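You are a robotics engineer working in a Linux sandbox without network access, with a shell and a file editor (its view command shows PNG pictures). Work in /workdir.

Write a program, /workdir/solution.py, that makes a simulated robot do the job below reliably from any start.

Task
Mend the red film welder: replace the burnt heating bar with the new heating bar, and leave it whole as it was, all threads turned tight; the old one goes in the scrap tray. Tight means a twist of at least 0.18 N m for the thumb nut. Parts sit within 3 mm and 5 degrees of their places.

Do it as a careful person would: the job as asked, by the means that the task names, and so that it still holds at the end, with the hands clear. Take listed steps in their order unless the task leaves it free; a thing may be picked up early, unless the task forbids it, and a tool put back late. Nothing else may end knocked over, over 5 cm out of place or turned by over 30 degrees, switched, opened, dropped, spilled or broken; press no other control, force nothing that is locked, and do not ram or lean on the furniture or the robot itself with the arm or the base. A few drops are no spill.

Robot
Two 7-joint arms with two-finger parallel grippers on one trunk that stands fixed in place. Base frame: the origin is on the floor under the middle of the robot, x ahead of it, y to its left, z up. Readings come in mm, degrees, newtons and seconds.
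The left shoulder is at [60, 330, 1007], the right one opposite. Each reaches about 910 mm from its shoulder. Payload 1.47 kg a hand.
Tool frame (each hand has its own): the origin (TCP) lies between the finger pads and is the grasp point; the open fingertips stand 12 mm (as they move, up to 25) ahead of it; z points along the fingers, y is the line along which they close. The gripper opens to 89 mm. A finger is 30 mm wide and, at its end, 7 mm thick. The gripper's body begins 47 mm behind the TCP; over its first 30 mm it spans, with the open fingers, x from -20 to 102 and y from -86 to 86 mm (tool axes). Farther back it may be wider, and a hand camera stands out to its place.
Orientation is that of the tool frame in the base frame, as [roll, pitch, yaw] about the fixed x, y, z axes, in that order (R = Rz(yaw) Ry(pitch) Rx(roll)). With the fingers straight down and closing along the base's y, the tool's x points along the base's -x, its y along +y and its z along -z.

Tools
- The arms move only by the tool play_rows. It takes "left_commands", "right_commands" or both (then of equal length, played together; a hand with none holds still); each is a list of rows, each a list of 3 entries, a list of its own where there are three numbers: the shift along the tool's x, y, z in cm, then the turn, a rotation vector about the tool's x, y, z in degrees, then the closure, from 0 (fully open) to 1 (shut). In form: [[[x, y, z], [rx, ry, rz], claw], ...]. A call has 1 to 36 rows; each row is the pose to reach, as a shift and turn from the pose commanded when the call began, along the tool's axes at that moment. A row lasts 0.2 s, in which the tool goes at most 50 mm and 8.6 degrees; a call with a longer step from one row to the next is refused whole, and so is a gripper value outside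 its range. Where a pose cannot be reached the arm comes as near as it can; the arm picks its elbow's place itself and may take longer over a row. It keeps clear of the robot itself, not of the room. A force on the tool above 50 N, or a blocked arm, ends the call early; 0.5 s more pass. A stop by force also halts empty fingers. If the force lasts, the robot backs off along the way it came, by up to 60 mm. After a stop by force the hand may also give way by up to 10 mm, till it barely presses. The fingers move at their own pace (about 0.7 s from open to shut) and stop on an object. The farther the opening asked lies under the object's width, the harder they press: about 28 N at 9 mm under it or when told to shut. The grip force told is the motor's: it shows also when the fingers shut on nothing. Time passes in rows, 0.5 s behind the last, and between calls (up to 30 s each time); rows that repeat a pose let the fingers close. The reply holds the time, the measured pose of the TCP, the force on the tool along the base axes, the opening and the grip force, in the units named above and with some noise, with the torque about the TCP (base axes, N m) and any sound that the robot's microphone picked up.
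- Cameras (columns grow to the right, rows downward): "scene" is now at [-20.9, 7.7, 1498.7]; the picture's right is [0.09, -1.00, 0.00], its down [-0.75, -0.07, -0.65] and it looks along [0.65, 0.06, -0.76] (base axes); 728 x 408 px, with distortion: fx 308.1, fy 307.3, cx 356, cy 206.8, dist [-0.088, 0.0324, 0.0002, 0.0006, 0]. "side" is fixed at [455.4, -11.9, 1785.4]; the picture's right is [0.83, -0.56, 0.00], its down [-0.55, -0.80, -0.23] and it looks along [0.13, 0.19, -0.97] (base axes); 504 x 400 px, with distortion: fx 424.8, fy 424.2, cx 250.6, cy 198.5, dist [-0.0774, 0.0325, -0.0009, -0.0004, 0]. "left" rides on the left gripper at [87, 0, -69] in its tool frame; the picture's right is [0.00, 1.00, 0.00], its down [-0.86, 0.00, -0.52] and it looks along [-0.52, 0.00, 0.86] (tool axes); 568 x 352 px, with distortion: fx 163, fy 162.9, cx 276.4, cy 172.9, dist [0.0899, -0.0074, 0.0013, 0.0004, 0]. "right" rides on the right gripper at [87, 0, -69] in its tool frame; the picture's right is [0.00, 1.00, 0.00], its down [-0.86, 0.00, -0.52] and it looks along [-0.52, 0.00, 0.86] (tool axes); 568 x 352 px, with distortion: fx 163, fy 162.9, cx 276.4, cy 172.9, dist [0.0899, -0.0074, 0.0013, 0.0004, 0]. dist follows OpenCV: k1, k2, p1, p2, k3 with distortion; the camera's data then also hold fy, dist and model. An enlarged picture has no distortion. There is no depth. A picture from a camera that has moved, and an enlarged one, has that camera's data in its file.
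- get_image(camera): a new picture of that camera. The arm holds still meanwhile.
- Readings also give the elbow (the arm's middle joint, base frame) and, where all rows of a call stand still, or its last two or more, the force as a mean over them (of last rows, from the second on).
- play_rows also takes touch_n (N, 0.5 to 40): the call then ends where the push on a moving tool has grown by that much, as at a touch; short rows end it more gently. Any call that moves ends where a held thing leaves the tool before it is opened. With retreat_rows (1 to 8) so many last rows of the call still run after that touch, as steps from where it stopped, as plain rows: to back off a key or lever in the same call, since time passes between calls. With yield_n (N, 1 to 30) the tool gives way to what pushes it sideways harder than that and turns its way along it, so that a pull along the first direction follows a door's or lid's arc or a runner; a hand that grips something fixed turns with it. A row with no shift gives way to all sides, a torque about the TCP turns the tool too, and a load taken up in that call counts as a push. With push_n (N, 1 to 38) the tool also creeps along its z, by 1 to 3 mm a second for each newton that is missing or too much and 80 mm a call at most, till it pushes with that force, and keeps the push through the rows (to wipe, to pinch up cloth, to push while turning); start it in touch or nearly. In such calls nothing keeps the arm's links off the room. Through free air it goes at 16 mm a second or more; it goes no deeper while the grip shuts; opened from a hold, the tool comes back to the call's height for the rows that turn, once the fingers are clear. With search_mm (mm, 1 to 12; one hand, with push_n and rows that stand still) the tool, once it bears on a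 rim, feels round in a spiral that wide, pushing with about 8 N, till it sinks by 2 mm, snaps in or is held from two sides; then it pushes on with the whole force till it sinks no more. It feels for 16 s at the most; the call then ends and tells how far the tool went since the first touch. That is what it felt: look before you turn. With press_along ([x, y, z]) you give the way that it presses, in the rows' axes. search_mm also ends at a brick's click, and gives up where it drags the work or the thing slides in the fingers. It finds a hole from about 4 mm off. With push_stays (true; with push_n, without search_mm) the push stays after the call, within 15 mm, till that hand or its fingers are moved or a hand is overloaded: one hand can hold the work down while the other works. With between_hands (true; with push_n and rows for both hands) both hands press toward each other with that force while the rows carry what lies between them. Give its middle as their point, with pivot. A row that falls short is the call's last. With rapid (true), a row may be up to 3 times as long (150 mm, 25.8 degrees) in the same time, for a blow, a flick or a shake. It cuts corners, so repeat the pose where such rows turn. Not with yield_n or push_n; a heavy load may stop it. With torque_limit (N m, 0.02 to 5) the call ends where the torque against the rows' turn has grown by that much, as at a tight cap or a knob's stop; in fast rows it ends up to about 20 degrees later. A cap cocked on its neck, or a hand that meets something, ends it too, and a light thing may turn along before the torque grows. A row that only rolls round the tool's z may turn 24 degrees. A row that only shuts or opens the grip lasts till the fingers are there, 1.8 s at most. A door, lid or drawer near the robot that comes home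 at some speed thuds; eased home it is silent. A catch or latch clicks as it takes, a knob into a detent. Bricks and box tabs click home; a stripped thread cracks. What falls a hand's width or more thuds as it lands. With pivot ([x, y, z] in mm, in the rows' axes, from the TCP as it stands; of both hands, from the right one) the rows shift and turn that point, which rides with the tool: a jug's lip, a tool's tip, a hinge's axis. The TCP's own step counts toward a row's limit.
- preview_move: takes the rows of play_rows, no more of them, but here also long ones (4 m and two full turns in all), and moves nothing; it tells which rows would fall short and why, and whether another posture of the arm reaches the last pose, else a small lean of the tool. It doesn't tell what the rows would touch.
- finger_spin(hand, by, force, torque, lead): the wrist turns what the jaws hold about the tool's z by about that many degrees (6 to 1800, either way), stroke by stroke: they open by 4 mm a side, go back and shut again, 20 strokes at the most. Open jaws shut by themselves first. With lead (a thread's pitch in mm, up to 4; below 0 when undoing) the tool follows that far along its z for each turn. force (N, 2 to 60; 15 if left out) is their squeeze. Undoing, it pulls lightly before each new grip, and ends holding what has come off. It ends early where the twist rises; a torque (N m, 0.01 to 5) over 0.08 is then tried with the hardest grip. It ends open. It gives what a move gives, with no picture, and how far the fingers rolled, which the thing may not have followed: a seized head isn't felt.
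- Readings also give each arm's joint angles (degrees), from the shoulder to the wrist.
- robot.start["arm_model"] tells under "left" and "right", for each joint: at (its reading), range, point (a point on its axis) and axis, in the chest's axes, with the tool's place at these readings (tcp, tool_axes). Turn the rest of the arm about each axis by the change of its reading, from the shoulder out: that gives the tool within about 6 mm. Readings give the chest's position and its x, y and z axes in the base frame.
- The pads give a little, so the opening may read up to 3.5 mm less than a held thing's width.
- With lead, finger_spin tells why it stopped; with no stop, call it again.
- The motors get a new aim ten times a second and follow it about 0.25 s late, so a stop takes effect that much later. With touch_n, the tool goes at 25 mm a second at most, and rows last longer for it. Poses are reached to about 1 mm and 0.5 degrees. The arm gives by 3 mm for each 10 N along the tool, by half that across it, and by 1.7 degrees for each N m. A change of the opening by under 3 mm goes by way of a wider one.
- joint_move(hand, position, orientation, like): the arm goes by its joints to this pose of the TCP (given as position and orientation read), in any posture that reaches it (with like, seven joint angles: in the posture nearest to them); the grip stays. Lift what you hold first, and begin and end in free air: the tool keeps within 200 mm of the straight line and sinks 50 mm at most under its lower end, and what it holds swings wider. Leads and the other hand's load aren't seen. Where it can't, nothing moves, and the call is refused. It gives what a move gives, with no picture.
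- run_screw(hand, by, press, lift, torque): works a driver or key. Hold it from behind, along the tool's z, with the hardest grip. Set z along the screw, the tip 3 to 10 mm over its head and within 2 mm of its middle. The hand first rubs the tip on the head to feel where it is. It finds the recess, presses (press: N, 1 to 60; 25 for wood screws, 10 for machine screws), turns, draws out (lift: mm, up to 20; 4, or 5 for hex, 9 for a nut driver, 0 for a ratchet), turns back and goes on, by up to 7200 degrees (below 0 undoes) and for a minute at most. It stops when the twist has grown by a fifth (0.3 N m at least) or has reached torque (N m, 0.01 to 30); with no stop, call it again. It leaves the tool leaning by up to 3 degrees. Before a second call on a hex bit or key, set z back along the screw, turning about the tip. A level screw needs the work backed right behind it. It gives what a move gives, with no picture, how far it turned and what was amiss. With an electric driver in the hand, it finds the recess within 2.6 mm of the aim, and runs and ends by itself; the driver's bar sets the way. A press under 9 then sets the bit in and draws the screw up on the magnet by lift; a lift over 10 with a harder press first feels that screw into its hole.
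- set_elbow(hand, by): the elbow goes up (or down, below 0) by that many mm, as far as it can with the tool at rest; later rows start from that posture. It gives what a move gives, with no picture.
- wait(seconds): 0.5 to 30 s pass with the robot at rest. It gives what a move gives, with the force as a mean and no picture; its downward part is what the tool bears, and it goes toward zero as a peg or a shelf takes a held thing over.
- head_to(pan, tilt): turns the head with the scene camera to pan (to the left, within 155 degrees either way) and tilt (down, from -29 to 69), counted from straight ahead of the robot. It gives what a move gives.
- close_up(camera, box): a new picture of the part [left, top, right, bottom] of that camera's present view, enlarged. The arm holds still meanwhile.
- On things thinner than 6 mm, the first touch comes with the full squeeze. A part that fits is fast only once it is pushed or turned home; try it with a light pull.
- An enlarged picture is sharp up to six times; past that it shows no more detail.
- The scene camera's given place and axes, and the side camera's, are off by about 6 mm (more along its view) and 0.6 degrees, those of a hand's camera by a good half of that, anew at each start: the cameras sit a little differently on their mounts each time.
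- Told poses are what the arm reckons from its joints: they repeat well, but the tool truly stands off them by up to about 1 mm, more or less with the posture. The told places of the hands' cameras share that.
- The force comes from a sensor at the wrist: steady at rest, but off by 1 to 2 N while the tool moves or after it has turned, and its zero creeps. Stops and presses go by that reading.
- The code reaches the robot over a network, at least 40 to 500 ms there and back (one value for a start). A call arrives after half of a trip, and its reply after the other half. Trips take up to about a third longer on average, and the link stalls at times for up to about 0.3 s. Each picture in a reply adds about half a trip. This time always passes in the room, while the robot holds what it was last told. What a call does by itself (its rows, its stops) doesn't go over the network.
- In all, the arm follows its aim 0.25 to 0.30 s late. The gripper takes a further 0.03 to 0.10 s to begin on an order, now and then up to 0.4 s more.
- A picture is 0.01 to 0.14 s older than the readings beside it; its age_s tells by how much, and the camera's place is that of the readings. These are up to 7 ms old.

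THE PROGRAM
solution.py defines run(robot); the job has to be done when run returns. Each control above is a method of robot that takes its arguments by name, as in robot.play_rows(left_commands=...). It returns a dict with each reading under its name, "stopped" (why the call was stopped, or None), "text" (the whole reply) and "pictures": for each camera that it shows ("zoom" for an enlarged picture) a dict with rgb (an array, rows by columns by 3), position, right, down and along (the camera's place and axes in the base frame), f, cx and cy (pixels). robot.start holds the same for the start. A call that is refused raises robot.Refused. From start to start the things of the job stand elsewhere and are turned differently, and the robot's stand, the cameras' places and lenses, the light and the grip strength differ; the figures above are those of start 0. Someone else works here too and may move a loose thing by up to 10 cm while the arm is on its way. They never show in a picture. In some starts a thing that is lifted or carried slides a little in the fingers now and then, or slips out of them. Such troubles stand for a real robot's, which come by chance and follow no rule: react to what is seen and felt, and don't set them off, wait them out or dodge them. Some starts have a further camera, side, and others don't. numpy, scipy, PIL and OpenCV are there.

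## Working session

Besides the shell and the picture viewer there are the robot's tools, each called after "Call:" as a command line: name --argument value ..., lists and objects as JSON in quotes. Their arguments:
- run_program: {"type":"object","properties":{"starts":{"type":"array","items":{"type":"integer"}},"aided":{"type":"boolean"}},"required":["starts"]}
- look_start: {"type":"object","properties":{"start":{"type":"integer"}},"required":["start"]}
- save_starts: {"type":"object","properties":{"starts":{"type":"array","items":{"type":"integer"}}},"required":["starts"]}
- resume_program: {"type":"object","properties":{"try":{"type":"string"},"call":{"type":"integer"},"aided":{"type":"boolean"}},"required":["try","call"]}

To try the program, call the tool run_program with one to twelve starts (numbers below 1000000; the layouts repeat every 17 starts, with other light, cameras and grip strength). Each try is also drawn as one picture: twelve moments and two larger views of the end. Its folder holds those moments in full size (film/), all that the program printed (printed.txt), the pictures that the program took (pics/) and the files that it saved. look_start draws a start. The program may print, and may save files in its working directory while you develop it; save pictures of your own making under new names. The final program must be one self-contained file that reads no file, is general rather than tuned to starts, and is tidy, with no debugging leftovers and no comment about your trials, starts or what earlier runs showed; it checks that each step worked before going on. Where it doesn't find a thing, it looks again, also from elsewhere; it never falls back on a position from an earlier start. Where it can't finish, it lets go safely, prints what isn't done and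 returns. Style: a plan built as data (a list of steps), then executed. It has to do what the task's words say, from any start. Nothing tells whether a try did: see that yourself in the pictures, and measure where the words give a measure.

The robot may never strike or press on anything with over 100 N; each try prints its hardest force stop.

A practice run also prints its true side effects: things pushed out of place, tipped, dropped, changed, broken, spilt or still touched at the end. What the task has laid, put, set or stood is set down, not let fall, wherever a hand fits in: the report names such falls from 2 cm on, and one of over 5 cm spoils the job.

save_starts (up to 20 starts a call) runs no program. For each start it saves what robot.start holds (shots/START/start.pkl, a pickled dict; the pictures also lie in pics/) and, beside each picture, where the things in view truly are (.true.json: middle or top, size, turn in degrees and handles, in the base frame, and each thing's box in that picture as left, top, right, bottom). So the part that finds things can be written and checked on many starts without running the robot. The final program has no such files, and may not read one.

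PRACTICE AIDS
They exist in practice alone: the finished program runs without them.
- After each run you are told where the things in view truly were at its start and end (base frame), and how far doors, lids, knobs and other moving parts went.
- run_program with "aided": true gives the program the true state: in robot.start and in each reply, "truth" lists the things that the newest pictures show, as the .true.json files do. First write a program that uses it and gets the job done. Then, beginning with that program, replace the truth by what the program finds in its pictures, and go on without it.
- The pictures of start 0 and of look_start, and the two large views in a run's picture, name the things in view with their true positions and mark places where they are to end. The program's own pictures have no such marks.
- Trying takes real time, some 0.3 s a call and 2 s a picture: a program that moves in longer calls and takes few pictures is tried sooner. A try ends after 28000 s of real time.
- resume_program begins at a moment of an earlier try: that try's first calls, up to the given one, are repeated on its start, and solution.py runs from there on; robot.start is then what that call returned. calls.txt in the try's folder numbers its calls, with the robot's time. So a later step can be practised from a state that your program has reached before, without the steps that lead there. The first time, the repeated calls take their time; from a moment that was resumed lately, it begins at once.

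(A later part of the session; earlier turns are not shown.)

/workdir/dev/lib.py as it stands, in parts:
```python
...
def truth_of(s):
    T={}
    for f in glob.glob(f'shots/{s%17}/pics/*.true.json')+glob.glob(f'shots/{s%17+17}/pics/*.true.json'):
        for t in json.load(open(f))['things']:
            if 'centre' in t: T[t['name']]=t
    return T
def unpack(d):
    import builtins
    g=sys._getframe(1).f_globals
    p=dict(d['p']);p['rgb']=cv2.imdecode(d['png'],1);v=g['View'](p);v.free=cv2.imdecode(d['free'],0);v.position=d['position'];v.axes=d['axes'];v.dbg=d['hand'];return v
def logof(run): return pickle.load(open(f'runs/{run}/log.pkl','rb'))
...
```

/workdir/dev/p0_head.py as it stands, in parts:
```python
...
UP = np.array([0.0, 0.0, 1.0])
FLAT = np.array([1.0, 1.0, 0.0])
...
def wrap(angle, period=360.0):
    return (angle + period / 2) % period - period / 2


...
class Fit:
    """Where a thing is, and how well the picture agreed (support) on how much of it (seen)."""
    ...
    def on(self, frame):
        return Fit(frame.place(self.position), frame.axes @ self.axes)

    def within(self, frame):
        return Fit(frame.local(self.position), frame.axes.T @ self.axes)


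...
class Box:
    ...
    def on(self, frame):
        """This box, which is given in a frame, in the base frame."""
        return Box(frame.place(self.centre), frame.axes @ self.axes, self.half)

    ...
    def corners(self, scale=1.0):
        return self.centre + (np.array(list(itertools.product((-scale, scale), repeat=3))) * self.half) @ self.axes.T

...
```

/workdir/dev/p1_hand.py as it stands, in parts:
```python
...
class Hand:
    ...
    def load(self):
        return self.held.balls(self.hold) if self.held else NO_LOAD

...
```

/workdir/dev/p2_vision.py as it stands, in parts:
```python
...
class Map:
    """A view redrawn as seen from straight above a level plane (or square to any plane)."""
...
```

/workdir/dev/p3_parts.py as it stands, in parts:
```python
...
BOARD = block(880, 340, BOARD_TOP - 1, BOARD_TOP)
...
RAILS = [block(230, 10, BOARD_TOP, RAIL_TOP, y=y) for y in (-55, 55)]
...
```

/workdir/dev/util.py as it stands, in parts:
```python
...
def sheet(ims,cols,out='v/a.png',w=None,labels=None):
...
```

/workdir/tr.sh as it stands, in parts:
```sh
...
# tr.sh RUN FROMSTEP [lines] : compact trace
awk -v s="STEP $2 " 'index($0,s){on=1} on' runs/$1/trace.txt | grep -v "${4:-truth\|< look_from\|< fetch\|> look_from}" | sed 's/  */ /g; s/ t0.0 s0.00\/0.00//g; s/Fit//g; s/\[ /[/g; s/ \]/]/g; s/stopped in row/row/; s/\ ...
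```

```bash
cd /workdir; cat dev/p2_vision.py
```

```text
# ---------------------------------------------------------------- pictures

def tip_depth(gap):
    """How far the fingertips stand ahead of the TCP: they swing on links of 54 mm."""
    return TIP - 54 + math.sqrt(54 ** 2 - (gap / 2 - 9) ** 2)


def hand_hulls(gap):
    """Corner points (tool frame) of the convex pieces of the hand that its own camera sees."""
    tip, y = tip_depth(gap), gap / 2
    pieces = [[(x, s * 55, z) for x in (-22, 22) for s in (-1, 1) for z in (-45, -70)]]
    for s in (-1, 1):
        pieces.append([(x, s * (y + out), tip + z) for x in (-16, 16) for out, z in ((0, 0.5), (8, 0.5), (9, -20), (0, -42))])
        pieces.append([(x, s * (y + out), tip + z) for x in (-14, 14) for out, z in ((4, -16), (16, -16), (28, -36), (4, -45))])
        pieces.append([(x, s * out, z) for x in (-14, 14)
                       for out, z in ((y + 6, tip - 40), (y + 28, tip - 34), (y + 46, -56), (30, -70), (12, -50))])
    return [np.array(piece, float) for piece in pieces]


class View:
    """A picture with its camera's geometry, corrected by a fix (mm and degrees, in the camera's axes)."""

    def __init__(self, picture, fix=np.zeros(6)):
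        self.picture, self.rgb = picture, picture['rgb']
        self.focal = np.array([picture['f'], picture.get('fy', picture['f'])])
        self.middle = np.array([picture['cx'], picture['cy']])
        self.distortion = np.array(picture.get('dist', np.zeros(5)), float)
        self.told_position = np.array(picture['position'], float)
        self.told_axes = np.column_stack([picture['right'], picture['down'], picture['along']])
        self.position, self.axes = self.corrected(fix)
        self.free = np.ones(self.rgb.shape[:2], np.uint8)
        self._tones = None

    def hide(self, corners):
        """Leave out what lies behind a convex thing."""
        local = (corners - self.position) @ self.axes
        pixels = self.pixels(local[:, :2] / np.maximum(local[:, 2:], 5))
        cv2.fillConvexPoly(self.free, cv2.convexHull(np.clip(pixels, -2e4, 2e4).astype(np.int32)), 0)

    def keep(self, corners):
        """Leave out all but a convex thing."""
        free, self.free = self.free, np.ones_like(self.free)
        self.hide(corners)
        self.free = free * (1 - self.free)

    def box_round(self, points):
        """The part of the picture that holds the points, for a close-up."""
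        size = np.array(self.rgb.shape[1::-1])
        pixels = np.clip(self.project(points), 0, size)
        low, high = pixels.min(axis=0), pixels.max(axis=0)
        half = size / 2 * np.clip(((high - low + 4) / size).max(), 1 / 6, 1)
        middle = np.clip((low + high) / 2, half, size - half)
        return [int(value) for value in np.round([*(middle - half), *(middle + half)])]

    def corrected(self, fix):
        return (self.told_position + self.told_axes @ fix[:3],
                self.told_axes @ Rotation.from_rotvec(fix[3:], degrees=True).as_matrix())

    @property
    def tones(self):
        """The picture on a scale on which an edge counts about alike in light and in shade."""
        if self._tones is None:
            self._tones = np.log(cv2.GaussianBlur(self.rgb.astype(np.float32), (0, 0), 0.8) + 40)
        return self._tones

    def pixels(self, slopes):
        x, y = slopes[..., 0], slopes[..., 1]
        k1, k2, p1, p2, k3 = self.distortion
        r2 = np.minimum(x * x + y * y, 6.0)
        radial = 1 + r2 * (k1 + r2 * (k2 + r2 * k3))
        bent = np.stack([x * radial + 2 * p1 * x * y + p2 * (r2 + 2 * x * x),
                         y * radial + p1 * (r2 + 2 * y * y) + 2 * p2 * x * y], axis=-1)
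        return bent * self.focal + self.middle

    def project(self, points, fix=None):
        position, axes = (self.position, self.axes) if fix is None else self.corrected(fix)
        local = (points - position) @ axes
        return np.where(local[..., 2:] > 5, self.pixels(local[..., :2] / np.maximum(local[..., 2:], 5)), -1e4)

    def sample(self, image, pixels):
        pixels = np.asarray(pixels, np.float32)
        grid = pixels if pixels.ndim == 3 else pixels[None]
        values = cv2.remap(image, grid[..., 0], grid[..., 1], cv2.INTER_LINEAR)
        return values if pixels.ndim == 3 else values[0]

    def shows(self, pixels):
        return self.sample(self.free * np.uint8(255), pixels) == 255

    def scale_at(self, point):
        """Pixels for each mm, square to the line of sight."""
        return self.focal[0] / max(20.0, (point - self.position) @ self.axes[:, 2])


class Map:
    """A view redrawn as seen from straight above a level plane (or square to any plane)."""

    def __init__(self, view, centre, half_size, grain, axes=np.eye(3)):
        self.centre, self.grain, self.axes = centre, grain, axes
        count = np.ceil(np.broadcast_to(half_size, 2) / grain).astype(int)
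        self.origin = centre - axes[:, :2] @ (count * grain)
        cells = np.stack(np.meshgrid(np.arange(2 * count[0] + 1), np.arange(2 * count[1] + 1)), axis=-1)
        self.points = self.place(cells)
        pixels = view.project(self.points)
        blur = 0.4 * grain * view.scale_at(centre)
        self.tones = view.sample(cv2.GaussianBlur(view.tones, (0, 0), blur) if blur > 0.6 else view.tones, pixels)
        self.rgb = np.exp(self.tones) - 40
        self.valid = ndimage.binary_erosion(view.shows(pixels), iterations=2, border_value=1)

    def place(self, cells):
        return self.origin + (np.asarray(cells) * self.grain) @ self.axes[:, :2].T

    def near(self, within):
        return np.linalg.norm(self.points - self.centre, axis=-1) <= within

    def mean(self, values, where):
        where = where & self.valid
        return values[where].sum() / max(where.sum(), 1)

    def standing_out(self, colour, size):
        """How much more of a colour (a mix of the tones) each cell has than is usual within so many mm."""
        tone = self.tones @ np.array(colour, np.float32)
        tone = np.where(self.valid, tone - np.median(tone[self.valid]), 0)
        usual = cv2.medianBlur(np.clip(128 + 100 * tone, 0, 255).astype(np.uint8), int(size / self.grain) | 1)
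        return tone - (usual - 128.0) / 100


BINS = 12


def edge_maps(tones, valid, full):
    """For each of BINS directions: how surely an edge square to it runs through each cell (0 to 1)."""
    dx, dy = (cv2.Sobel(tones, cv2.CV_32F, *order, scale=1 / 8) for order in ((1, 0), (0, 1)))
    xx, yy, xy = (dx * dx).sum(-1), (dy * dy).sum(-1), (dx * dy).sum(-1)
    direction = 0.5 * np.arctan2(2 * xy, xx - yy)
    power = np.hypot(xx - yy, 2 * xy)
    strength = power / (power + full ** 2) * valid
    return [(strength * np.cos(direction - math.pi * k / BINS) ** 8).astype(np.float32) for k in range(BINS)]


@dataclass
class Outline:
    """Points on a thing's edges in its own frame, with the edges' directions and weights."""
    points: np.ndarray
    tangents: np.ndarray
    weights: np.ndarray

    def __add__(self, other):
        return Outline(np.vstack([self.points, other.points]), np.vstack([self.tangents, other.tangents]),
                       np.append(self.weights, other.weights))

    @property
    def radius(self):
        return np.linalg.norm(self.points, axis=1).max()

    def on(self, frame):
        return Outline(frame.place(self.points), self.tangents @ frame.axes.T, self.weights)

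    def only(self, chosen):
        return Outline(self.points[chosen], self.tangents[chosen], self.weights[chosen])

    def shown(self, eye):
        """Which points are not hidden from the eye by the thing itself."""
        return np.ones(len(self.points), bool)

    def flattened(self, eye):
        """As it looks from the eye, drawn on its plane z = 0."""
        here, ahead = (eye + (points - eye) * eye[2] / (eye[2] - points[:, 2:])
                       for points in (self.points, self.points + self.tangents))
        return Outline(here, ahead - here, self.weights)


def ring(radius, count, weight=1.0):
    angles = np.arange(count) * 360 / count
    return Outline(np.array([radius * unit(a) for a in angles]),
                   np.array([unit(a + 90) for a in angles]), np.full(count, weight))


def polyline(corners, spacing, weight=1.0):
    corners = np.array([(x, y, 0.0) for x, y in corners])
    points, tangents = [], []
    for a, b in zip(corners, corners[1:]):
        length = np.linalg.norm(b - a)
        count = max(2, round(length / spacing))
        points += [a + (b - a) * (k + 1) / (count + 1) for k in range(count)]
        tangents += [(b - a) / length] * count
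    return Outline(np.array(points), np.array(tangents), np.full(len(points), weight))


def rectangle(length, width, spacing, weight=1.0):
    return polyline(np.array([(1, 1), (-1, 1), (-1, -1), (1, -1), (1, 1)]) * [length / 2, width / 2], spacing, weight)


@dataclass
class Wire(Outline):
    """All the edges of a solid, each with the outward normals of the two faces that meet there."""
    faces: np.ndarray

    @property
    def levers(self):
        """The shifts and turns that each move its edges by about a mm."""
        return np.append(np.ones(3), [57.3 / np.linalg.norm(np.cross(self.points, axis), axis=1).max() for axis in np.eye(3)])

    def shown(self, eye):
        facing = np.einsum('...j,mkj->...mk', eye, self.faces) > np.einsum('mj,mkj->mk', self.points, self.faces)
        blunt = np.abs(np.sum(self.faces[:, 0] * self.faces[:, 1], axis=1) - 0.75) < 0.2
        return facing.any(axis=-1) & ~(blunt & facing.all(axis=-1))


def prism(corners, height, on_top, below):
    """An upright prism, with further edges that show from above and from below. Its frame lies in the top face."""
    corners = np.array([(x, y, 0.0) for x, y in corners])
    sides = np.roll(corners, -1, axis=0) - corners
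    normals = np.cross(sides, UP) / np.linalg.norm(sides, axis=1, keepdims=True)
    pieces = [(on_top, UP, UP), (below, -UP, -UP)]
    for corner, side, normal, before in zip(corners, sides, normals, np.roll(normals, 1, axis=0)):
        count = round(1.2 * np.linalg.norm(side) ** 0.5)
        shares = 0.5 - 0.5 * np.cos((np.arange(count) + 1) * math.pi / (count + 1))
        edge = Outline(corner + np.outer(shares, side), np.tile(side / np.linalg.norm(side), (count, 1)), np.ones(count))
        upright = Outline(corner - np.outer([0.3, 0.7], UP * height), np.array([UP, UP]), np.full(2, 0.5))
        pieces += [(edge, UP, normal), (edge.on(level((0, 0), 0, -height)), -UP, normal), (upright, before, normal)]
    whole = sum((piece for piece, _, _ in pieces[1:]), on_top)
    faces = [(first, second) for piece, first, second in pieces for _ in piece.points]
    return Wire(whole.points, whole.tangents, whole.weights, np.array(faces))


def match_outline(chart, outline, angles, within, spread, full, count, apart):
    """The best places of a flat outline within so many mm of a map's middle."""
    pad = int(outline.radius / chart.grain) + 2
    edges = [np.pad(cv2.GaussianBlur(edge, (0, 0), spread), pad) for edge in edge_maps(chart.tones, chart.valid, full)]
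    rows, columns = chart.valid.shape
    best, best_angle = np.zeros((rows, columns), np.float32), np.zeros((rows, columns), np.float32)
    for angle in angles:
        turn = yaw_matrix(angle)
        offsets = np.round(outline.points @ turn.T / chart.grain).astype(int) + pad
        bins = [round((bearing(t) + 90) * BINS / 180) % BINS for t in outline.tangents @ turn.T]
        total = np.zeros((rows, columns), np.float32)
        for (x, y, _), k, weight in zip(offsets, bins, outline.weights / outline.weights.sum()):
            total += np.float32(weight) * edges[k][y:y + rows, x:x + columns]
        best_angle[total > best] = angle
        best = np.maximum(best, total)
    best *= chart.near(within)
    found = []
    for _ in range(count):
        row, column = np.unravel_index(best.argmax(), best.shape)
        found.append(Fit(chart.place([column, row]), chart.axes @ yaw_matrix(best_angle[row, column]), best[row, column]))
        cv2.circle(best, (int(column), int(row)), int(apart / chart.grain), 0, -1)
    return found


def find_edges(view, outline, fit, reach):
    """For each visible point of the outline, the strongest edge within reach (mm) across it."""
    points = fit.place(outline.points)
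    pixels = view.project(points)
    along = view.project(points + 0.2 * outline.tangents @ fit.axes.T) - pixels
    along /= np.maximum(np.linalg.norm(along, axis=1, keepdims=True), 1e-9)
    across = along[:, ::-1] * [1, -1]
    scales = np.array([view.scale_at(point) for point in points])
    steps = np.linspace(-1, 1, 41)[None] * np.maximum(reach * scales, 1.8)[:, None]
    line = pixels[:, None] + steps[..., None] * across[:, None]
    rise = 0.0
    for aside in (-1.5, 0.0, 1.5):
        shifted = line + aside * along[:, None]
        rise = rise + (view.sample(view.tones, shifted + 0.7 * across[:, None])
                       - view.sample(view.tones, shifted - 0.7 * across[:, None])) / 3
    strength = np.linalg.norm(rise, axis=-1)
    liked = strength * np.exp(-0.8 * np.linspace(-1, 1, 41) ** 2)
    peaks = (strength[:, 1:-1] >= strength[:, :-2]) & (strength[:, 1:-1] >= strength[:, 2:])
    best = np.argmax(liked[:, 1:-1] * peaks, axis=1) + 1
    index = np.arange(len(points))
    inside = (view.shows(line[:, 0]) | view.shows(line[:, -1])) & outline.shown(fit.local(view.position))
    inside &= view.shows(pixels) & (pixels.min(axis=1) > 4) & ((view.rgb.shape[1::-1] - pixels).min(axis=1) > 5)
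    power = strength[index, best] * peaks[index, best - 1]
    return line[index, best], across, scales, inside * power ** 2 / (power ** 2 + 0.04 ** 2), inside


def fit_outline(views, outline, fit, freedom, reaches=(1.5, 0.8, 0.5)):
    """Move an outline onto the edges in the views.

    freedom: how far it may be expected to be off, along (mm) and about (degrees) its own axes.
    """
    freedom, change = np.maximum(freedom, 1e-3), np.zeros(6)

    def misses(by):
        points = fit.moved(by).place(outline.points)
        return np.concatenate([((view.project(points) - edge[0]) * edge[1]).sum(axis=1) / edge[2]
                               for view, edge in zip(views, edges)])

    for reach in reaches:
        edges = [find_edges(view, outline, fit.moved(change), reach) for view in views]
        sure = np.concatenate([edge[3] for edge in edges])
        weights = np.tile(outline.weights, len(views))
        noise = np.concatenate([np.maximum(0.3 * reach, 0.35 / edge[2]) for edge in edges])
        miss = misses(change)
        slopes = np.column_stack([(misses(change + 0.01 * e) - miss) / 0.01 for e in np.eye(6)])
        step = np.zeros(6)
        for _ in range(8):
            trust = sure * weights / noise ** 2 / (1 + ((miss + slopes @ step) / noise) ** 2) ** 2
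            step = -np.linalg.solve(slopes.T @ (slopes * trust[:, None]) + np.diag(freedom ** -2.0),
                                    slopes.T @ (trust * miss) + change / freedom ** 2)
        change = change + step
    result = fit.moved(change)
    inside = np.concatenate([edge[4] for edge in edges])
    agree = sure * (np.abs(misses(change)) < 1.5 * noise)
    result.support = float((agree * weights).sum() / max((inside * weights).sum(), 1e-6))
    result.seen = float(outline.weights @ np.any([edge[4] for edge in edges], axis=0) / outline.weights.sum())
    return result


class EdgeField:
    """How near the places of a view are to edges of each direction, blurred by so many mm at some spot."""
    UNSEEN = 0.3

    def __init__(self, view, spot, blur):
        self.view, self.shrink = view, min(1.0, 2.5 / blur / view.scale_at(spot))
        tones, free = (cv2.resize(image, None, fx=self.shrink, fy=self.shrink, interpolation=cv2.INTER_AREA)
                       for image in (view.tones, view.free))
        reach = blur * self.shrink * view.scale_at(spot)
        disc = cv2.getStructuringElement(cv2.MORPH_ELLIPSE, (int(reach) | 1,) * 2)
        maps = [cv2.GaussianBlur(cv2.dilate(edge, disc), (0, 0), 0.6 * reach) for edge in edge_maps(tones, free, 0.03)]
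        self.maps = np.pad(np.where(free, maps, self.UNSEEN), ((0, 0), (1, 1), (1, 1)), constant_values=self.UNSEEN)

    def agreement(self, wire, positions, axes):
        """For each of many poses: how well the edges that show lie on those of the view."""
        shown = wire.shown(np.einsum('nj,nji->ni', self.view.position - positions, axes))
        pose, point = np.nonzero(shown)
        points = positions[pose] + np.einsum('nij,nj->ni', axes[pose], wire.points[point])
        pixels = self.view.project(points)
        along = self.view.project(points + np.einsum('nij,nj->ni', axes[pose], wire.tangents[point])) - pixels
        bins = np.round(np.arctan2(along[:, 0], -along[:, 1]) * BINS / math.pi).astype(int) % BINS
        cells = np.clip((pixels + 0.5) * self.shrink + 1, 0, np.array(self.maps.shape[:0:-1]) - 1).astype(int)
        return np.bincount(pose, self.maps[bins, cells[:, 1], cells[:, 0]], len(positions)) / shown.sum(axis=1)


def stirred(positions, axes, steps):
    """Many poses, each shifted along and turned about its own axes."""
    return (positions + np.einsum('...ij,...j->...i', axes, steps[:, :3]),
            axes @ Rotation.from_rotvec(steps[:, 3:], degrees=True).as_matrix())


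def polish(views, wire, fit):
    """Fit a solid closely to its edges. For the support, each view may be a little off by itself."""
    fit = fit_outline(views, wire, fit, 2 * wire.levers, (1.0, 0.7, 0.5))
    singles = [fit_outline([view], wire, fit, 0.4 * wire.levers, (0.8, 0.7)) for view in views]
    fit.support = float(np.average([single.support for single in singles], weights=[single.seen + 1e-6 for single in singles]))
    return fit


def search_poses(views, wire, positions, axes, likely=lambda positions, axes: 1.0):
    """From many poses that a solid may have, the few at which its edges lie best on those in the views."""
    random, spot, tries = np.random.default_rng(0), positions.mean(axis=0), 50

    def merits(positions, axes):
        return sum(field.agreement(wire, positions, axes) for field in fields) * likely(positions, axes)

    for blur, keep in ((3.0, 60), (1.5, 20), (0.8, 6)):
        fields = [EdgeField(view, spot, blur) for view in views]
        best = np.argsort(-merits(positions, axes))[:keep]
        positions, axes = positions[best], axes[best]
        for _ in range(3):
            sizes = np.outer(np.tile(np.linspace(0, 1.5 * blur, tries), keep), wire.levers)
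            steps = random.normal(size=sizes.shape) * sizes * (random.random(sizes.shape) < 0.6)
            positions, axes = stirred(positions.repeat(tries, axis=0), axes.repeat(tries, axis=0), steps)
            best = merits(positions, axes).reshape(keep, tries).argmax(axis=1) + tries * np.arange(keep)
            positions, axes = positions[best], axes[best]
    return [Fit(*pose) for pose in zip(positions, axes)]


def best_of(fits):
    return max(fits, key=lambda fit: fit.support * min(fit.seen, 0.4))


@dataclass
class Mark:
    """A small round feature with the edges near it, by which a thing is located closely."""
    outline: Outline
    radius: float
    turns: tuple = (0,)

    def edges(self, eye):
        """The edges that show from the eye."""
        return self.outline

    def find(self, view, guess, within):
        grain, eye = max(0.3, within / 50, 0.8 / view.scale_at(guess.position)), guess.local(view.position)
        edges = self.edges(eye)
        flat = edges.flattened(eye)
        chart = Map(view, guess.position, within + flat.radius + 2, grain, guess.axes)
        fits = [fit_outline([view], edges, place.moved([0, 0, 0, 0, 0, turn]), np.array([4, 4, 3, 0, 0, 10]))
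                for place in match_outline(chart, flat, (0,), within, 1.3, 0.03, 4, 2) + [guess] for turn in self.turns]
        return max(fits, key=lambda fit: fit.support * min(fit.seen, 0.7))

    def rim(self, place, more=0.0):
        return np.array([place + (self.radius + more) * unit(angle) for angle in range(0, 360, 60)])


@dataclass
class Stud(Mark):
    """The top of a bare stud. The outline is that of the ground it stands in, which may be firm or loose."""
    thread: float = 0.0
    firm: bool = True
    covers: tuple = ()

    def edges(self, eye, ground=True):
        toward, slope = unit(bearing(eye)), math.hypot(*eye[:2]) / eye[2]
        aside, rim = np.cross(UP, toward), ring(self.radius, 24)
        sides = np.array([side * self.radius * aside - UP * depth for side in (-1, 1)
                          for depth in np.linspace(2, self.thread, min(8, int(self.thread * slope)))]).reshape(-1, 3)
        edges = (ring(self.radius - 1, 20) + rim.on(level((0, 0), 0, -1.2)).only(rim.points @ toward < 0.1 + 3 * (slope < 0.5))
                 + ring(self.radius, 24, 2.0).on(level((0, 0), 0, -self.thread)).only(rim.points @ toward > 0)
                 + Outline(sides, np.tile(UP, (len(sides), 1)), np.ones(len(sides))))
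        if not ground:
            return edges
        points = self.outline.points
        rays = points + np.linspace(0.005, 0.3, 60)[:, None, None] * (eye - points)
        stud = (np.linalg.norm(rays[..., :2], axis=-1) < self.radius + 0.5) & (rays[..., 2] < 0)
        return edges + self.outline.only(~np.any([stud] + [box.distance(rays) < 0.8 for box in self.covers], axis=(0, 1)))

    def find(self, view, guess, within):
        rough = super().find(view, guess, within)
        edges = self.edges(guess.local(view.position), self.firm)
        fit = fit_outline([view], edges, rough, np.array([0.6, 0.6, 0.6 * self.firm, 0, 0, self.firm]), (0.8, 0.5, 0.4))
        return Fit(fit.position, fit.axes, rough.support, rough.seen)


def ray_miss(view, point, sighted, fix=None):
    """How far (mm, right and down in the picture) a point lies beside the line of sight to another."""
    return (view.project(point, fix) - view.project(sighted)) / view.scale_at(sighted)


def fit_sightings(sightings, guess, freedom):
    """Move a frame so that its points lie where they were seen; sightings are (point, view, place found)."""
    def misses(by):
        return np.concatenate([ray_miss(view, guess.moved(by).place(point), place) for point, view, place in sightings])

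    scale = np.maximum(freedom, 1e-3)
    best = optimize.least_squares(lambda x: np.append(misses(x * scale) / 0.2, x), np.zeros(6)).x * scale
    return guess.moved(best), np.abs(misses(best)).max()


def solve_camera(sightings, guess):
    """A camera's correction and a thing's frame that agree with the sightings, and how far each then misses."""
    scale = np.array([3, 3, 3, 0.4, 0.4, 0.4, 30, 30, 0.7, 10])

    def misses(x):
        frame = guess.moved([*x[6:9], 0, 0, x[9]])
        return np.array([ray_miss(view, frame.place(point), place, x[:6]) for point, view, place in sightings])

    x = optimize.least_squares(lambda x: np.append(misses(x * scale) / 0.15, x), np.zeros(10)).x
    x = optimize.least_squares(lambda x: np.append(np.arcsinh(misses(x * scale) / 0.15), x), x).x * scale
    return x[:6], guess.moved([*x[6:8], 0, 0, 0, x[9]]), np.linalg.norm(misses(x), axis=1)


def tints(rgb):
    """How much redder than green, and greener than blue, colours are; alike in light and shade."""
    tones = np.log(np.maximum(rgb, 0) + 8.0)
    return tones[..., 0] - tones[..., 1], tones[..., 1] - tones[..., 2]


def ramp(values, low, high):
    return np.clip((values - low) / (high - low), 0, 1)


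def redness(rgb):
    red, yellow = tints(rgb)
    return ramp(red, 0.42, 0.7) * ramp(red - yellow, -0.25, 0.05)


def yellowness(rgb):
    red, yellow = tints(rgb)
    return ramp(yellow - red, 0.55, 0.95)


def warmth(rgb):
    return ramp(tints(rgb)[0], -0.15, 0.2)


def brassiness(rgb):
    red, yellow = tints(rgb)
    return ramp(yellow, 0.65, 0.95) * ramp(yellow - red, 0.2, 0.5)


def greyness(rgb):
    return 1 - ramp(np.hypot(*tints(rgb)), 0.2, 0.42)


def shade_at(views, shades, points):
    """For rows of points: the mean of the views' shades there, counting what is hidden as a half."""
    pixels = [view.project(points) for view in views]
    return np.mean([np.where(view.shows(at), view.sample(shade, at), 0.5) for view, shade, at in zip(views, shades, pixels)],
                   axis=(0, 2))


def match_patch(chart, shade, size, angles, margin, within, pair=0.0):
    """Where a rectangle (or a pair side by side) on a map has most of a shade and its margin least."""
    layers = np.dstack([shade * chart.valid, chart.valid]).astype(np.float32)
    middle = (np.array(shade.shape[::-1]) - 1) / 2
    near = chart.near(within)
    inner, outer = (tuple(2 * round(side / chart.grain / 2) + 1 for side in np.add(size, more)) for more in (0, 2 * margin))
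    best = Fit(chart.centre, np.eye(3))
    for angle in angles:
        turn = cv2.getRotationMatrix2D(tuple(middle), float(angle), 1.0)
        turned = cv2.warpAffine(layers, turn, shade.shape[::-1])
        inside, whole = (cv2.boxFilter(turned, -1, box, normalize=False, borderType=cv2.BORDER_CONSTANT)
                         for box in (inner, outer))
        around, area = whole - inside, np.prod(inner)
        score = (inside[..., 0] / (0.7 * inside[..., 1] + 0.3 * area)
                 - around[..., 0] / (0.7 * around[..., 1] + 0.3 * (np.prod(outer) - area)))
        score = near * np.minimum(*(np.roll(score, side * round(pair / 2 / chart.grain), axis=0) for side in (-1, 1)))
        row, column = np.unravel_index(score.argmax(), score.shape)
        if score[row, column] > best.support:
            place = chart.place(cv2.invertAffineTransform(turn) @ [column, row, 1])
            best = Fit(place, yaw_matrix(angle), float(score[row, column]))
    return best


def fit_shape(view, shade, shape, start):
    """Slide and turn a shape on its plane until it has the shade. Its boxes, drawn in order, come with weights."""
    gain = ((2 * shade - 1) * view.free).astype(np.float32)

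    def drawn(by):
        fit, image = Fit(start.position + [by[0], by[1], 0], yaw_matrix(start.yaw + by[2])), np.zeros_like(view.free)
        for box, weight in shape:
            pixels = view.project(box.on(fit).corners())
            if np.abs(pixels).max() < 5000:
                cv2.fillConvexPoly(image, cv2.convexHull(np.round(pixels * 16).astype(np.int32)), 255 * weight, cv2.LINE_AA, 4)
        return fit, image

    change = np.zeros(3)
    for size in (1.0, 1.0, 0.3):
        simplex = change + size * np.vstack([np.zeros(3), np.diag([20.0, 20.0, 5.0])])
        change = optimize.minimize(lambda by: -float(np.vdot(drawn(by)[1], gain)), change, method='Nelder-Mead',
                                   options=dict(initial_simplex=simplex, xatol=0.3, fatol=np.inf, maxfev=150)).x
    fit, image = drawn(change)
    visible = image * view.free / 255
    fit.support = float((visible * shade).sum() / (visible.sum() + 30))
    fit.seen = float(view.shows(view.project(np.vstack([box.on(fit).corners(0.7) for box, weight in shape if weight == 1]))).mean())
    return fit
```

```bash
cd /workdir; grep -n "STEP" runs/028_start37/trace.txt; awk '/STEP 6 /{on=1} on' runs/028_start37/trace.txt | grep -v "< look_from\|< fetch\|> look_from\|find \[" | sed 's/  */ /g; s/ t0.0 s0.00\/0.00//g; s/Fit//g; s/\[ /[/g; s/ \]/]/g; s/stopped in row/row/; s/ T \[.*\] *$//' | cut -c1-170 | head -75
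```

```text
8:    0.0 STEP 0 call 2
26:    6.2 STEP 1 call 10
60:   36.5 STEP 2 call 27
184:  249.8 STEP 2 call 88
200:  256.6 STEP 3 call 96
286:  371.2 STEP 4 call 136
330:  397.9 STEP 5 call 152
363:  415.4 STEP 5 call 164
432:  473.6 STEP 6 call 193
607:  673.8 STEP 6 call 284
621:  673.8 STEP 6 call 284
635:  673.8 STEP 6 call 284
649:  673.8 STEP 6 call 284
663:  673.8 STEP 6 call 284
 473.6 STEP 6 call 193
 473.6 > fit_on_studs [new heating bar]
 473.6 > fetch [new heating bar, .]
 473.6 < plan_fetch [new heating bar, [left, right], [[([725.7 155.54 792.] y-79.7), 0.00], [([725.7 155.54 792.] y100.3), 150.00]]] -> Carry(105 right hold ([0. 0. 17.8]
 473.6 > pick [right, new heating bar, ([0. 0. 17.8] y180.0 t180.0 s0.00/0.00)]
 473.6 > calibrate [right, new heating bar]
 473.6 > locate_part [right, new heating bar, [673.7 -200.7 848. 11.9 0. 0.], 20]
 484.4 c194 l n13 [298.4, 479.4, 1060.5] [-179.9, 0.2, -90.0] g60.0/0 F [0.1, -0.3, -0.1]
 487.9 JOINT_MOVE left [299.9, 479.9, 1060.0] [-180.0, 0.1, -89.9] None [33.8, -57.8, -38.5, 132.5, -32.2, 97.3, -83.7]
 490.5 c196 r n9 [672.8, -199.4, 848.1] [-179.7, -0.1, 11.7] g60.0/0 F [-0.7, 1.9, -2.7]
 490.5 > measure_lying [right, new heating bar, 20]
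 490.5 sightings [([723.23 -196.3 758.79] y-88.8), 0.29]
 490.5 < measure_lying -> ([723.23 -196.3 759.24] y-88.8 t0.0 s0.99/0.89) 
 490.5 < locate_part -> True 
 493.5 c199 r n8 [724.4, -291.1, 814.3] [-179.8, -0.1, 113.4] g70.0/0 F [-0.6, 0.8, -1.8]
 493.5 camera [-0.04 0.04 -0. -0. -0. 0.] ([725.58 -191.33 759.24] y-88.4) [0.]
 495.6 c201 r n5 [714.3, -379.8, 824.1] [179.9, -0.2, 63.7] g70.0/0 F [-0.8, 1.6, -2.4]
 495.6 camera [-2.18 0.1 -1.53 0. -0.11 0.02] ([723.98 -192.45 759.24] y-88.7) [0.01 0.01]
 497.6 c203 r n5 [724.9, -286.1, 813.8] [-179.9, -0.1, 3.7] g70.0/0 F [-0.7, 1.9, -2.7]
 497.6 camera [-3.17 -0.04 -0.34 0.03 -0.1 -0.12] ([723.18 -192.5 759.24] y-88.8) [0.01 0.01 0.01]
 499.5 c205 r n3 [668.8, -360.8, 879.4] [-179.9, -0.1, 3.7] g70.0/0 F [-0.6, 1.5, -2.8]
 499.5 camera [-3.44 -0.04 -0.35 0.03 0. -0.07] ([723.18 -192.5 759.24] y-88.8) [0.01 0.02 0.01 0.01]
 502.4 c207 r n5 [719.1, -190.0, 834.3] [179.9, 0.1, -56.4] g70.0/0 F [-0.7, 1.6, -2.3]
 502.4 camera [-3.53 -0.08 -0.13 0. 0.01 -0.05] ([723.12 -192.58 759.24] y-88.8) [0.02 0.08 0.15 0.07 0.09]
 505.4 c209 r n5 [723.9, -286.0, 813.7] [-180.0, -0.4, -106.3] g70.0/0 F [-0.7, 1.0, -1.8]
 505.4 camera [-3.32 0.72 0.14 0.32 0. -0.14] ([723.08 -192.63 759.24] y-88.8) [0.18 0.17 0.03 0.08 0.27 0.16 0.03]
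 505.4 < pick -> False cpu 2.8
 505.4 < plan_fetch [new heating bar, [left, right], [[([725.7 155.54 792.] y-79.7), 0.00], [([725.7 155.54 792.] y100.3), 150.00]]] -> Carry(90 right hold ([0. 0. 17.8] 
 505.4 > pick [right, new heating bar, ([0. 0. 17.8] y180.0 t180.0 s0.00/0.00)]
 505.4 > locate_part [right, new heating bar, [723.08 -192.63 817.04 91.24 -0. -0.]]
 516.9 c212 r n14 [721.7, -191.3, 817.1] [-179.9, 0.1, 91.4] g60.0/0 F [-0.8, 1.1, -2.1]
 516.9 > measure_lying [right, new heating bar, 12]
 516.9 sightings [([722.69 -192.75 759.22] y-88.7), 0.01]
 516.9 < measure_lying -> ([722.66 -192.77 759.14] y-88.7 t0.0 s0.95/0.83) 
 516.9 < locate_part -> True 
 516.9 > take [right, new heating bar, [722.66 -192.77 776.94 91.27 -0. -0.], 34]
 518.7 c215 r n2 [722.0, -192.3, 817.4] [-179.9, 0.1, 91.3] g34.0/0 F [-0.9, 1.2, -1.9]
 521.2 c216 r n9 {'touch_n': 6.0} [721.6, -191.9, 776.8] [-179.9, 0.1, 91.3] g34.0/0 F [-0.1, -0.1, 0.3]
 522.5 c217 r n2 [721.7, -191.9, 777.1] [-179.9, 0.1, 91.3] g18.0/28 F [0.14, -0.1, 0.21]
 522.5 > lift [right, new heating bar, ([0. 0. 17.8] y180.0 t180.0 s0.00/0.00)]
 524.7 c218 r n8 [721.7, -191.5, 809.5] [-179.9, 0.1, 91.3] g18.0/28 F [0.1, -0.1, -0.7]
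 524.7 truth new heating bar [722.0, -192.0, 786.0] -89.0 0
 525.6 c219 r n1 [721.6, -191.4, 817.0] [-179.9, 0.1, 91.3] g18.0/28 F [-0.1, 0.1, -0.9]
 525.6 truth new heating bar [722.0, -192.0, 794.0] -89.0 0
 525.6 < pick -> True 
 525.6 > set_down [right, options]
 525.6 > place_for [right, options]
 525.6 < place_for -> [[561.1 -158.31 775.8 91.06 -0. 0.], ([561.1 -158.31 758.] y-88.9)] 
 528.5 c220 r n7 [559.5, -157.4, 815.8] [-180.0, -0.3, 91.3] g18.0/28 F [0.2, -0.1, -0.5]
 528.5 truth new heating bar [560.0, -158.0, 793.0] -89.0 0
 528.5 > measure_held [right]
 528.5 sightings [([560.62 -158.26 797.7] y-88.8 t0.2 s0.00/0.00), 0.01]
 528.5 HELD new change [0.1 0.1 -0.1] t0.1 err [0.3 0.6 0.7] tilt 0.2/0
 532.5 c223 r n1 [560.0, -157.1, 806.3] [-180.0, -0.3, 91.3] g18.0/27 F [0.0, 0.1, -0.4]
 532.5 truth new heating bar [560.0, -157.0, 783.0] -89.0 0
 532.5 > lower [right, [561.01 -158.22 775.91 91.09 0.13 -0.]]
 534.4 c224 r n6 {'touch_n': 5.0} [559.8, -158.2, 779.7] [-179.9, -0.3, 91.3] g18.0/28 F [0.0, -0.3, -0.4]
 534.4 truth new heating bar [560.0, -158.0, 757.0] -89.0 0
 536.5 c225 r n9 {'touch_n': 3.0} [560.5, -157.8, 777.3] [-180.0, -0.1, 91.3] g18.0/28 F [0.0, 0.3, 0.5]
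 536.5 truth new heating bar [561.0, -158.0, 754.0] -89.0 0
 536.5 < lower -> 1.33 
 536.5 > release [right, ([561.75 -158.53 758.] y-88.7)]
 537.9 c226 r n2 [560.1, -157.1, 777.1] [-180.0, -0.1, 90.8] g30.0/0 F [0.05, 0.17, -0.12]
 537.9 truth new heating bar [550.0, -159.0, 749.0] -89.0 90
 539.1 c227 r n3 [559.6, -157.2, 816.5] [-180.0, -0.1, 90.8] g30.0/0 F [0.0, 0.0, -0.2]
 539.1 < plan_fetch [new heating bar, [left, right], [[([725.7 155.54 792.] y-79.7), 0.00], [([725.7 155.54 792.] y100.3), 150.00]]] -> Carry(7 left hold ([0. 0. 17.8] y0
 539.1 > pick [left, new heating bar, ([0. 0. 17.8] y0.0 t180.0 s0.00/0.00)]
 539.1 > locate_part [left, new heating bar, [561.75 -158.53 815.8 -88.73 0. 0.]]
 542.0 c228 r n9 [295.8, -477.2, 1058.9] [179.8, 0.0, 89.6] g30.0/0 F [0.1, 0.0, -0.3]
 545.2 c229 l n13 [559.1, -159.1, 815.6] [179.9, 0.1, -89.0] g60.0/0 F [0.0, 0.0, -0.5]
 545.2 > measure_lying [left, new heating bar, 12]
 549.3 c232 l n13 [299.7, 480.6, 1059.3] [179.8, -0.2, -89.9] g60.0/0 F [0.1, 0.0, -0.6]
 551.5 c233 r n8 [526.8, -168.8, 965.3] [179.9, -0.1, 18.7] g88.8/0 F [-0.5, 0.3, -0.5]
 551.5 #51 search_part [., new heating bar, [561.75 -158.53 758.], 200, 750.00] -> [([546.55 -155. 748.83] y91.5 t0.0 s0.47/1.00), ([395.03 -212.33 749.14] y-143.3 t0.0 s
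 551.5 #52 search_part [., new heating bar, [561.75 -158.53 758.], 200, 773.00] -> [([553.51 -71.76 773.13] y89.6 t0.0 s0.53/1.00), ([555.7 -153.67 772.25] y92.9 t0.0 s0.
```

```bash
cd /workdir; for r in runs/028_start* runs/017_start*; do s=${r##*start}; echo -n "$r L$((s%17)) "; grep -m1 "find_rails" $r/trace.txt | sed 's/.*->//; s/  */ /g'; done; ./py <<'E'
from dev.lib import *
T=truth_of(37)
for k,t in T.items(): print(k,t['centre'],t.get('yaw'),t.get('size'))
E
awk '/STEP 6 /{on=1} on' runs/028_start37/trace.txt | grep -v "< look_from\|< fetch\|> look_from\|find \[" | sed 's/  */ /g; s/ t0.0 s0.00\/0.00//g; s/Fit//g; s/\[ /[/g; s/ \]/]/g; s/stopped in row/row/; s/ T \[.*\] *$//' | cut -c1-170 | sed -n 76,175p | grep -v " c[0-9]* [lr] n[0-9]* \[" 
```

```text
runs/028_start36 L2  Fit([619.49 -87.61 0. ] y-179.3 t0.0 s0.50/0.00) 
runs/028_start37 L3  Fit([ 617.36 -183.19 0. ] y-178.9 t0.0 s0.61/0.00) 
runs/028_start38 L4  Fit([ 709.87 -343.57 0. ] y-177.4 t0.0 s0.62/0.00) 
runs/028_start40 L6  Fit([ 621.76 -157.81 0. ] y-179.4 t0.0 s0.58/0.00) 
runs/028_start41 L7  Fit([ 630.41 -208. 0. ] y-178.4 t0.0 s0.57/0.00) 
runs/028_start42 L8  Fit([ 637.6 -170.98 0. ] y-175.8 t0.0 s0.60/0.00) 
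runs/028_start43 L9  Fit([ 319.34 -523.03 0. ] y136.7 t0.0 s0.43/0.00) 
runs/028_start44 L10  Fit([ 605.93 -253.3 0. ] y-179.1 t0.0 s0.56/0.00) 
runs/028_start45 L11  Fit([ 640.94 -151.6 0. ] y-178.3 t0.0 s0.61/0.00) 
runs/028_start47 L13  Fit([633.43 -96.82 0. ] y-178.6 t0.0 s0.54/0.00) 
runs/028_start49 L15  Fit([ 596.77 -133.49 0. ] y-177.5 t0.0 s0.58/0.00) 
runs/028_start50 L16  Fit([ 615.02 -236.11 0. ] y179.2 t0.0 s0.60/0.00) 
runs/017_start10 L10  Fit([ 599.67 -244.7 0. ] y-1.2 t0.0 s0.63/0.00) 
runs/017_start11 L11  Fit([ 638.87 -140.7 0. ] y3.9 t0.0 s0.57/0.00) 
runs/017_start12 L12  Fit([ 607.97 -265.39 0. ] y0.1 t0.0 s0.71/0.00) 
runs/017_start14 L14  Fit([ 630.19 -324.19 0. ] y1.2 t0.0 s0.63/0.00) 
runs/017_start15 L15  Fit([ 604.35 -119.25 0. ] y4.6 t0.0 s0.51/0.00) 
runs/017_start16 L16  Fit([ 638.43 -249.94 0. ] y1.6 t0.0 s0.55/0.00) 
runs/017_start2 L2  Fit([591.18 -96.07 0. ] y-0.9 t0.0 s0.53/0.00) 
runs/017_start3 L3  Fit([ 619.8 -182.91 0. ] y1.7 t0.0 s0.60/0.00) 
runs/017_start4 L4  Fit([ 718.94 -350.37 0. ] y1.7 t0.0 s0.57/0.00) 
runs/017_start5 L5  Fit([ 624.49 -192.38 0. ] y1.9 t0.0 s0.52/0.00) 
runs/017_start7 L7  Fit([ 627.17 -223.66 0. ] y1.2 t0.0 s0.58/0.00) 
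runs/017_start8 L8  Fit([ 609.01 -182.54 0. ] y1.8 t0.0 s0.62/0.00) 
red film welder [721.0, 186.0, 785.0] -79.0 [300.0, 75.0, 91.0]
new heating bar [722.0, -192.0, 754.0] -89.0 [214.0, 18.0, 8.0]
bar cover [727.0, 156.0, 796.0] -79.0 [224.0, 26.0, 8.0]
thumb nut [744.0, 63.0, 807.0] -79.0 [28.0, 28.0, 14.0]
burnt heating bar [727.0, 156.0, 788.0] -79.0 [214.0, 18.0, 8.0]
film welder arm [687.0, 371.0, 962.0] None None
scrap tray [574.0, 349.0, 752.0] -89.0 [260.0, 85.0, 25.0]
 551.5 #53 search_part [., new heating bar, [561.75 -158.53 758.], 200, 798.00] -> [([559.3 -86.12 797.97] y90.2 t0.0 s0.50/1.00), ([548.03 -203.79 797.07] y91.9 t0.0 s0.
 551.5 > measure_anew [right, new heating bar, ([553.51 -71.76 773.13] y89.6)]
 551.5 > measure_in_space [right, new heating bar, ([553.51 -71.76 773.13] y89.6)]
 571.7 #54 search_pose none s0.00/ cpu 8.3
 571.7 < measure_anew -> False cpu 8.5
 571.7 > measure_anew [right, new heating bar, ([559.3 -86.12 797.97] y90.2)]
 571.7 > measure_in_space [right, new heating bar, ([559.3 -86.12 797.97] y90.2)]
 584.9 #55 search_pose none s0.00/ cpu 8.5
 584.9 < measure_anew -> False cpu 8.6
 584.9 > measure_anew [right, new heating bar, ([546.55 -155. 748.83] y91.5)]
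 584.9 > measure_in_space [right, new heating bar, ([546.55 -155. 748.83] y91.5)]
 598.2 #56 search_pose ([554.32 -158.75 749.92] y91.2 t91.3 s0.00/0.00) cpu 8.2
 598.2 < measure_in_space -> ([554.32 -158.75 749.92] y91.2 t91.3 s0.00/0.00) cpu 8.4
 598.2 < measure_anew -> True cpu 8.4
 598.2 FOUND new heating bar bench [550.3 -158.8 750.] y-89 t89 INV askew true ([550.0, -159.0, 749.0], -89.0, 90)
 598.2 < locate_part -> False cpu 41.4
 598.2 < pick -> False cpu 41.4
 598.2 < plan_fetch [new heating bar, [left, right], [[([725.7 155.54 792.] y-79.7), 0.00], [([725.7 155.54 792.] y100.3), 150.00]]] -> Carry(inf None hold None to None )
 598.2 > nudge [new heating bar]
 598.2 < plan_nudge [new heating bar, [left, right]] -> [left, [550.32 -158.83 784.09 -58.84 0. 0.], [-22. 0. 0.]] 
 616.3 c255 l n13 {'touch_n': 3.0} [549.3, -158.4, 782.2] [179.8, 0.1, -58.7] g0.0/22 F [-0.2, 0.0, 0.9]
 618.1 c256 l n6 {'push_n': 4.0, 'press_along': [0.0017453283658984224, -0.00349064609865885, 0.9999923845803571]} [529.0, -158.4, 782.3] [180.0, -0.2, -58.7] g0.0/23 F [
 618.1 truth new heating bar [532.0, -159.0, 749.0] -88.0 91
 619.9 truth new heating bar [531.0, -158.0, 749.0] -88.0 90
 619.9 > measure_anew [left, new heating bar, ([524.32 -158.91 750.09] y-88.8 t88.7 s0.00/0.00)]
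 619.9 > measure_in_space [left, new heating bar, ([524.32 -158.91 750.09] y-88.8 t88.7 s0.00/0.00)]
 624.1 #57 search_pose ([534.85 -158.76 748.2] y-87.9 t92.0 s0.00/0.00) cpu 7.4
 624.1 < measure_in_space -> ([534.85 -158.76 748.2] y-87.9 t92.0 s0.00/0.00) cpu 7.6
 624.1 < measure_anew -> True cpu 7.6
 624.1 < plan_fetch [new heating bar, [left, right], [[([725.7 155.54 792.] y-79.7), 0.00], [([725.7 155.54 792.] y100.3), 150.00]]] -> Carry(inf None hold None to None )
 624.1 > nudge [new heating bar]
 624.1 < plan_nudge [new heating bar, [left, right]] -> [left, [530.86 -158.9 782.47 -57.94 -0. 0.], [-22. 0. 0.]] 
 636.4 c265 l n12 {'touch_n': 3.0} [531.4, -158.2, 782.2] [179.9, 0.1, -58.1] g0.0/20 F [0.4, -0.1, 0.7]
 636.4 truth new heating bar [532.0, -159.0, 749.0] -88.0 90
 638.3 c266 l n6 {'push_n': 4.0, 'press_along': [0.0017453283658984227, -0.00174532570761188, 0.9999969538288953]} [508.4, -158.8, 778.1] [180.0, 0.0, -58.0] g0.0/19 F [0
 638.3 truth new heating bar [501.0, -160.0, 734.0] -87.0 180
 639.9 > measure_anew [left, new heating bar, ([504.86 -159.05 748.48] y-87.9 t88.0 s0.00/0.00)]
 639.9 > measure_in_space [left, new heating bar, ([504.86 -159.05 748.48] y-87.9 t88.0 s0.00/0.00)]
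 644.1 #58 search_pose ([501.05 -161.02 729.5] y-87.6 t178.4 s0.00/0.00) cpu 8.0
 644.1 < measure_in_space -> ([501.05 -161.02 729.5] y-87.6 t178.4 s0.00/0.00) cpu 8.2
 644.1 < measure_anew -> True cpu 8.2
 644.1 < plan_fetch [new heating bar, [left, right], [[([725.7 155.54 792.] y-79.7), 0.00], [([725.7 155.54 792.] y100.3), 150.00]]] -> Carry(inf None hold None to None )
 644.1 > nudge [new heating bar]
 644.1 < plan_nudge [new heating bar, [left, right]] -> [left, [491.82 -201.47 762.4 2.38 -0. 0.], [-3.82 21.67 0.]] 
 657.5 c275 l n13 {'touch_n': 3.0} [492.5, -200.6, 761.9] [179.9, 0.0, 2.4] g0.0/23 F [0.0, -0.1, 0.4]
 659.3 c276 l n6 {'push_n': 4.0, 'press_along': [-6.776263578034403e-21, -0.001745328365898323, 0.9999984769132877]} [488.7, -180.3, 762.0] [179.6, -0.2, 2.3] g0.0/22 F [
 659.3 truth new heating bar [498.0, -141.0, 734.0] -88.0 180
 661.0 truth new heating bar [497.0, -139.0, 734.0] -88.0 180
 661.0 > measure_anew [left, new heating bar, ([497.44 -139.42 737.49] y-87.6 t1.6 s0.00/0.00)]
 661.0 > measure_in_space [left, new heating bar, ([497.44 -139.42 737.49] y-87.6 t1.6 s0.00/0.00)]
 665.7 #59 search_pose ([496.83 -139.93 729.95] y-87.6 t178.3 s0.00/0.00) cpu 6.3
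 665.7 < measure_in_space -> ([496.83 -139.93 729.95] y-87.6 t178.3 s0.00/0.00) cpu 6.4
 665.7 < measure_anew -> True cpu 6.4
 665.7 < plan_fetch [new heating bar, [left, right], [[([725.7 155.54 792.] y-79.7), 0.00], [([725.7 155.54 792.] y100.3), 150.00]]] -> Carry(inf None hold None to None )
 665.7 > nudge [new heating bar]
 665.7 ! plan_nudge the new heating bar is out of reach
 665.7 ! nudge the new heating bar is out of reach
 665.7 ! fetch the new heating bar is out of reach
 665.7 ! fit_on_studs the new heating bar is out of reach
 665.7 > recover []
 673.8 STEP 6 call 284
 673.8 > fit_on_studs [new heating bar]
 673.8 > turn_over [new heating bar]
 673.8 > lay_between_hands [new heating bar]
 673.8 > fetch [new heating bar, .]
 673.8 < plan_fetch [new heating bar, [left, right], options] -> Carry(inf None hold None to None ) 
 673.8 > nudge [new heating bar]
 673.8 ! plan_nudge the new heating bar is out of reach
 673.8 ! nudge the new heating bar is out of reach
 673.8 ! fetch the new heating bar is out of reach
 673.8 ! lay_between_hands the new heating bar is out of reach
 673.8 ! turn_over the new heating bar is out of reach
 673.8 ! fit_on_studs the new heating bar is out of reach
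 673.8 > recover []
```

```bash
cd /workdir; ./py <<'E'
from dev.lib import *
load('p0_head','p2_vision','p1_hand','p3_parts','p4_bench')
ims=[]
for run in ['028_start37','028_start38','028_start43','028_start36','028_start44','028_start50']:
    L=logof(run)
    e=[e for e in L if e[0]=='find_rails'][0]
    b=[e for e in L if e[0]=='find_board'][-1]
    v=unpack(e[2][0]); bar=Fit(e[2][1][1],e[2][1][2]); r=Fit(e[3][1],e[3][2]); board=Fit(b[3][1],b[3][2])
    print(run,'rails in board',r.within(board).position.round(),round(wrap(r.yaw-board.yaw,180),1),'bar in board',bar.within(board).position.round(), 'board',board.position.round(),round(board.yaw))
    ch=Map(v,FLAT*bar.position+UP*748,230.,1.0)
    im=np.clip(ch.rgb,0,255).astype(np.uint8).copy()
    for box in RAILS:
        c=box.on(r).corners()[[0,2,6,4]]
        cv2.polylines(im,[((c-ch.origin)[:,:2]).astype(np.int32)],True,(0,255,0),1)
    c=BOARD.on(board).corners()[[0,2,6,4]]
    cv2.polylines(im,[((c-ch.origin)[:,:2]).astype(np.int32)],True,(255,0,255),1)
    ims.append(im)
sheet(ims,3)
E
```

```text
028_start37 rails in board [-282.   74.    0.] 89.9 bar in board [-288.  -32.  758.] board [686. 100.   0.] 91
028_start38 rails in board [-279.   51.    0.] -88.1 bar in board [-285.  -32.  758.] board [757. -64.   0.] 91
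028_start43 rails in board [-285.   79.    0.] 89.8 bar in board [-288.  -29.  758.] board [ 572. -369.    0.] 47
028_start36 rails in board [-284.   68.    0.] -88.1 bar in board [-288.  -34.  758.] board [694. 195.   0.] 89
028_start44 rails in board [-280.   50.    0.] -87.8 bar in board [-287.  -32.  758.] board [662.  26.   0.] 89
028_start50 rails in board [-282.   66.    0.] 89.9 bar in board [-288.  -34.  758.] board [685.  45.   0.] 89
```

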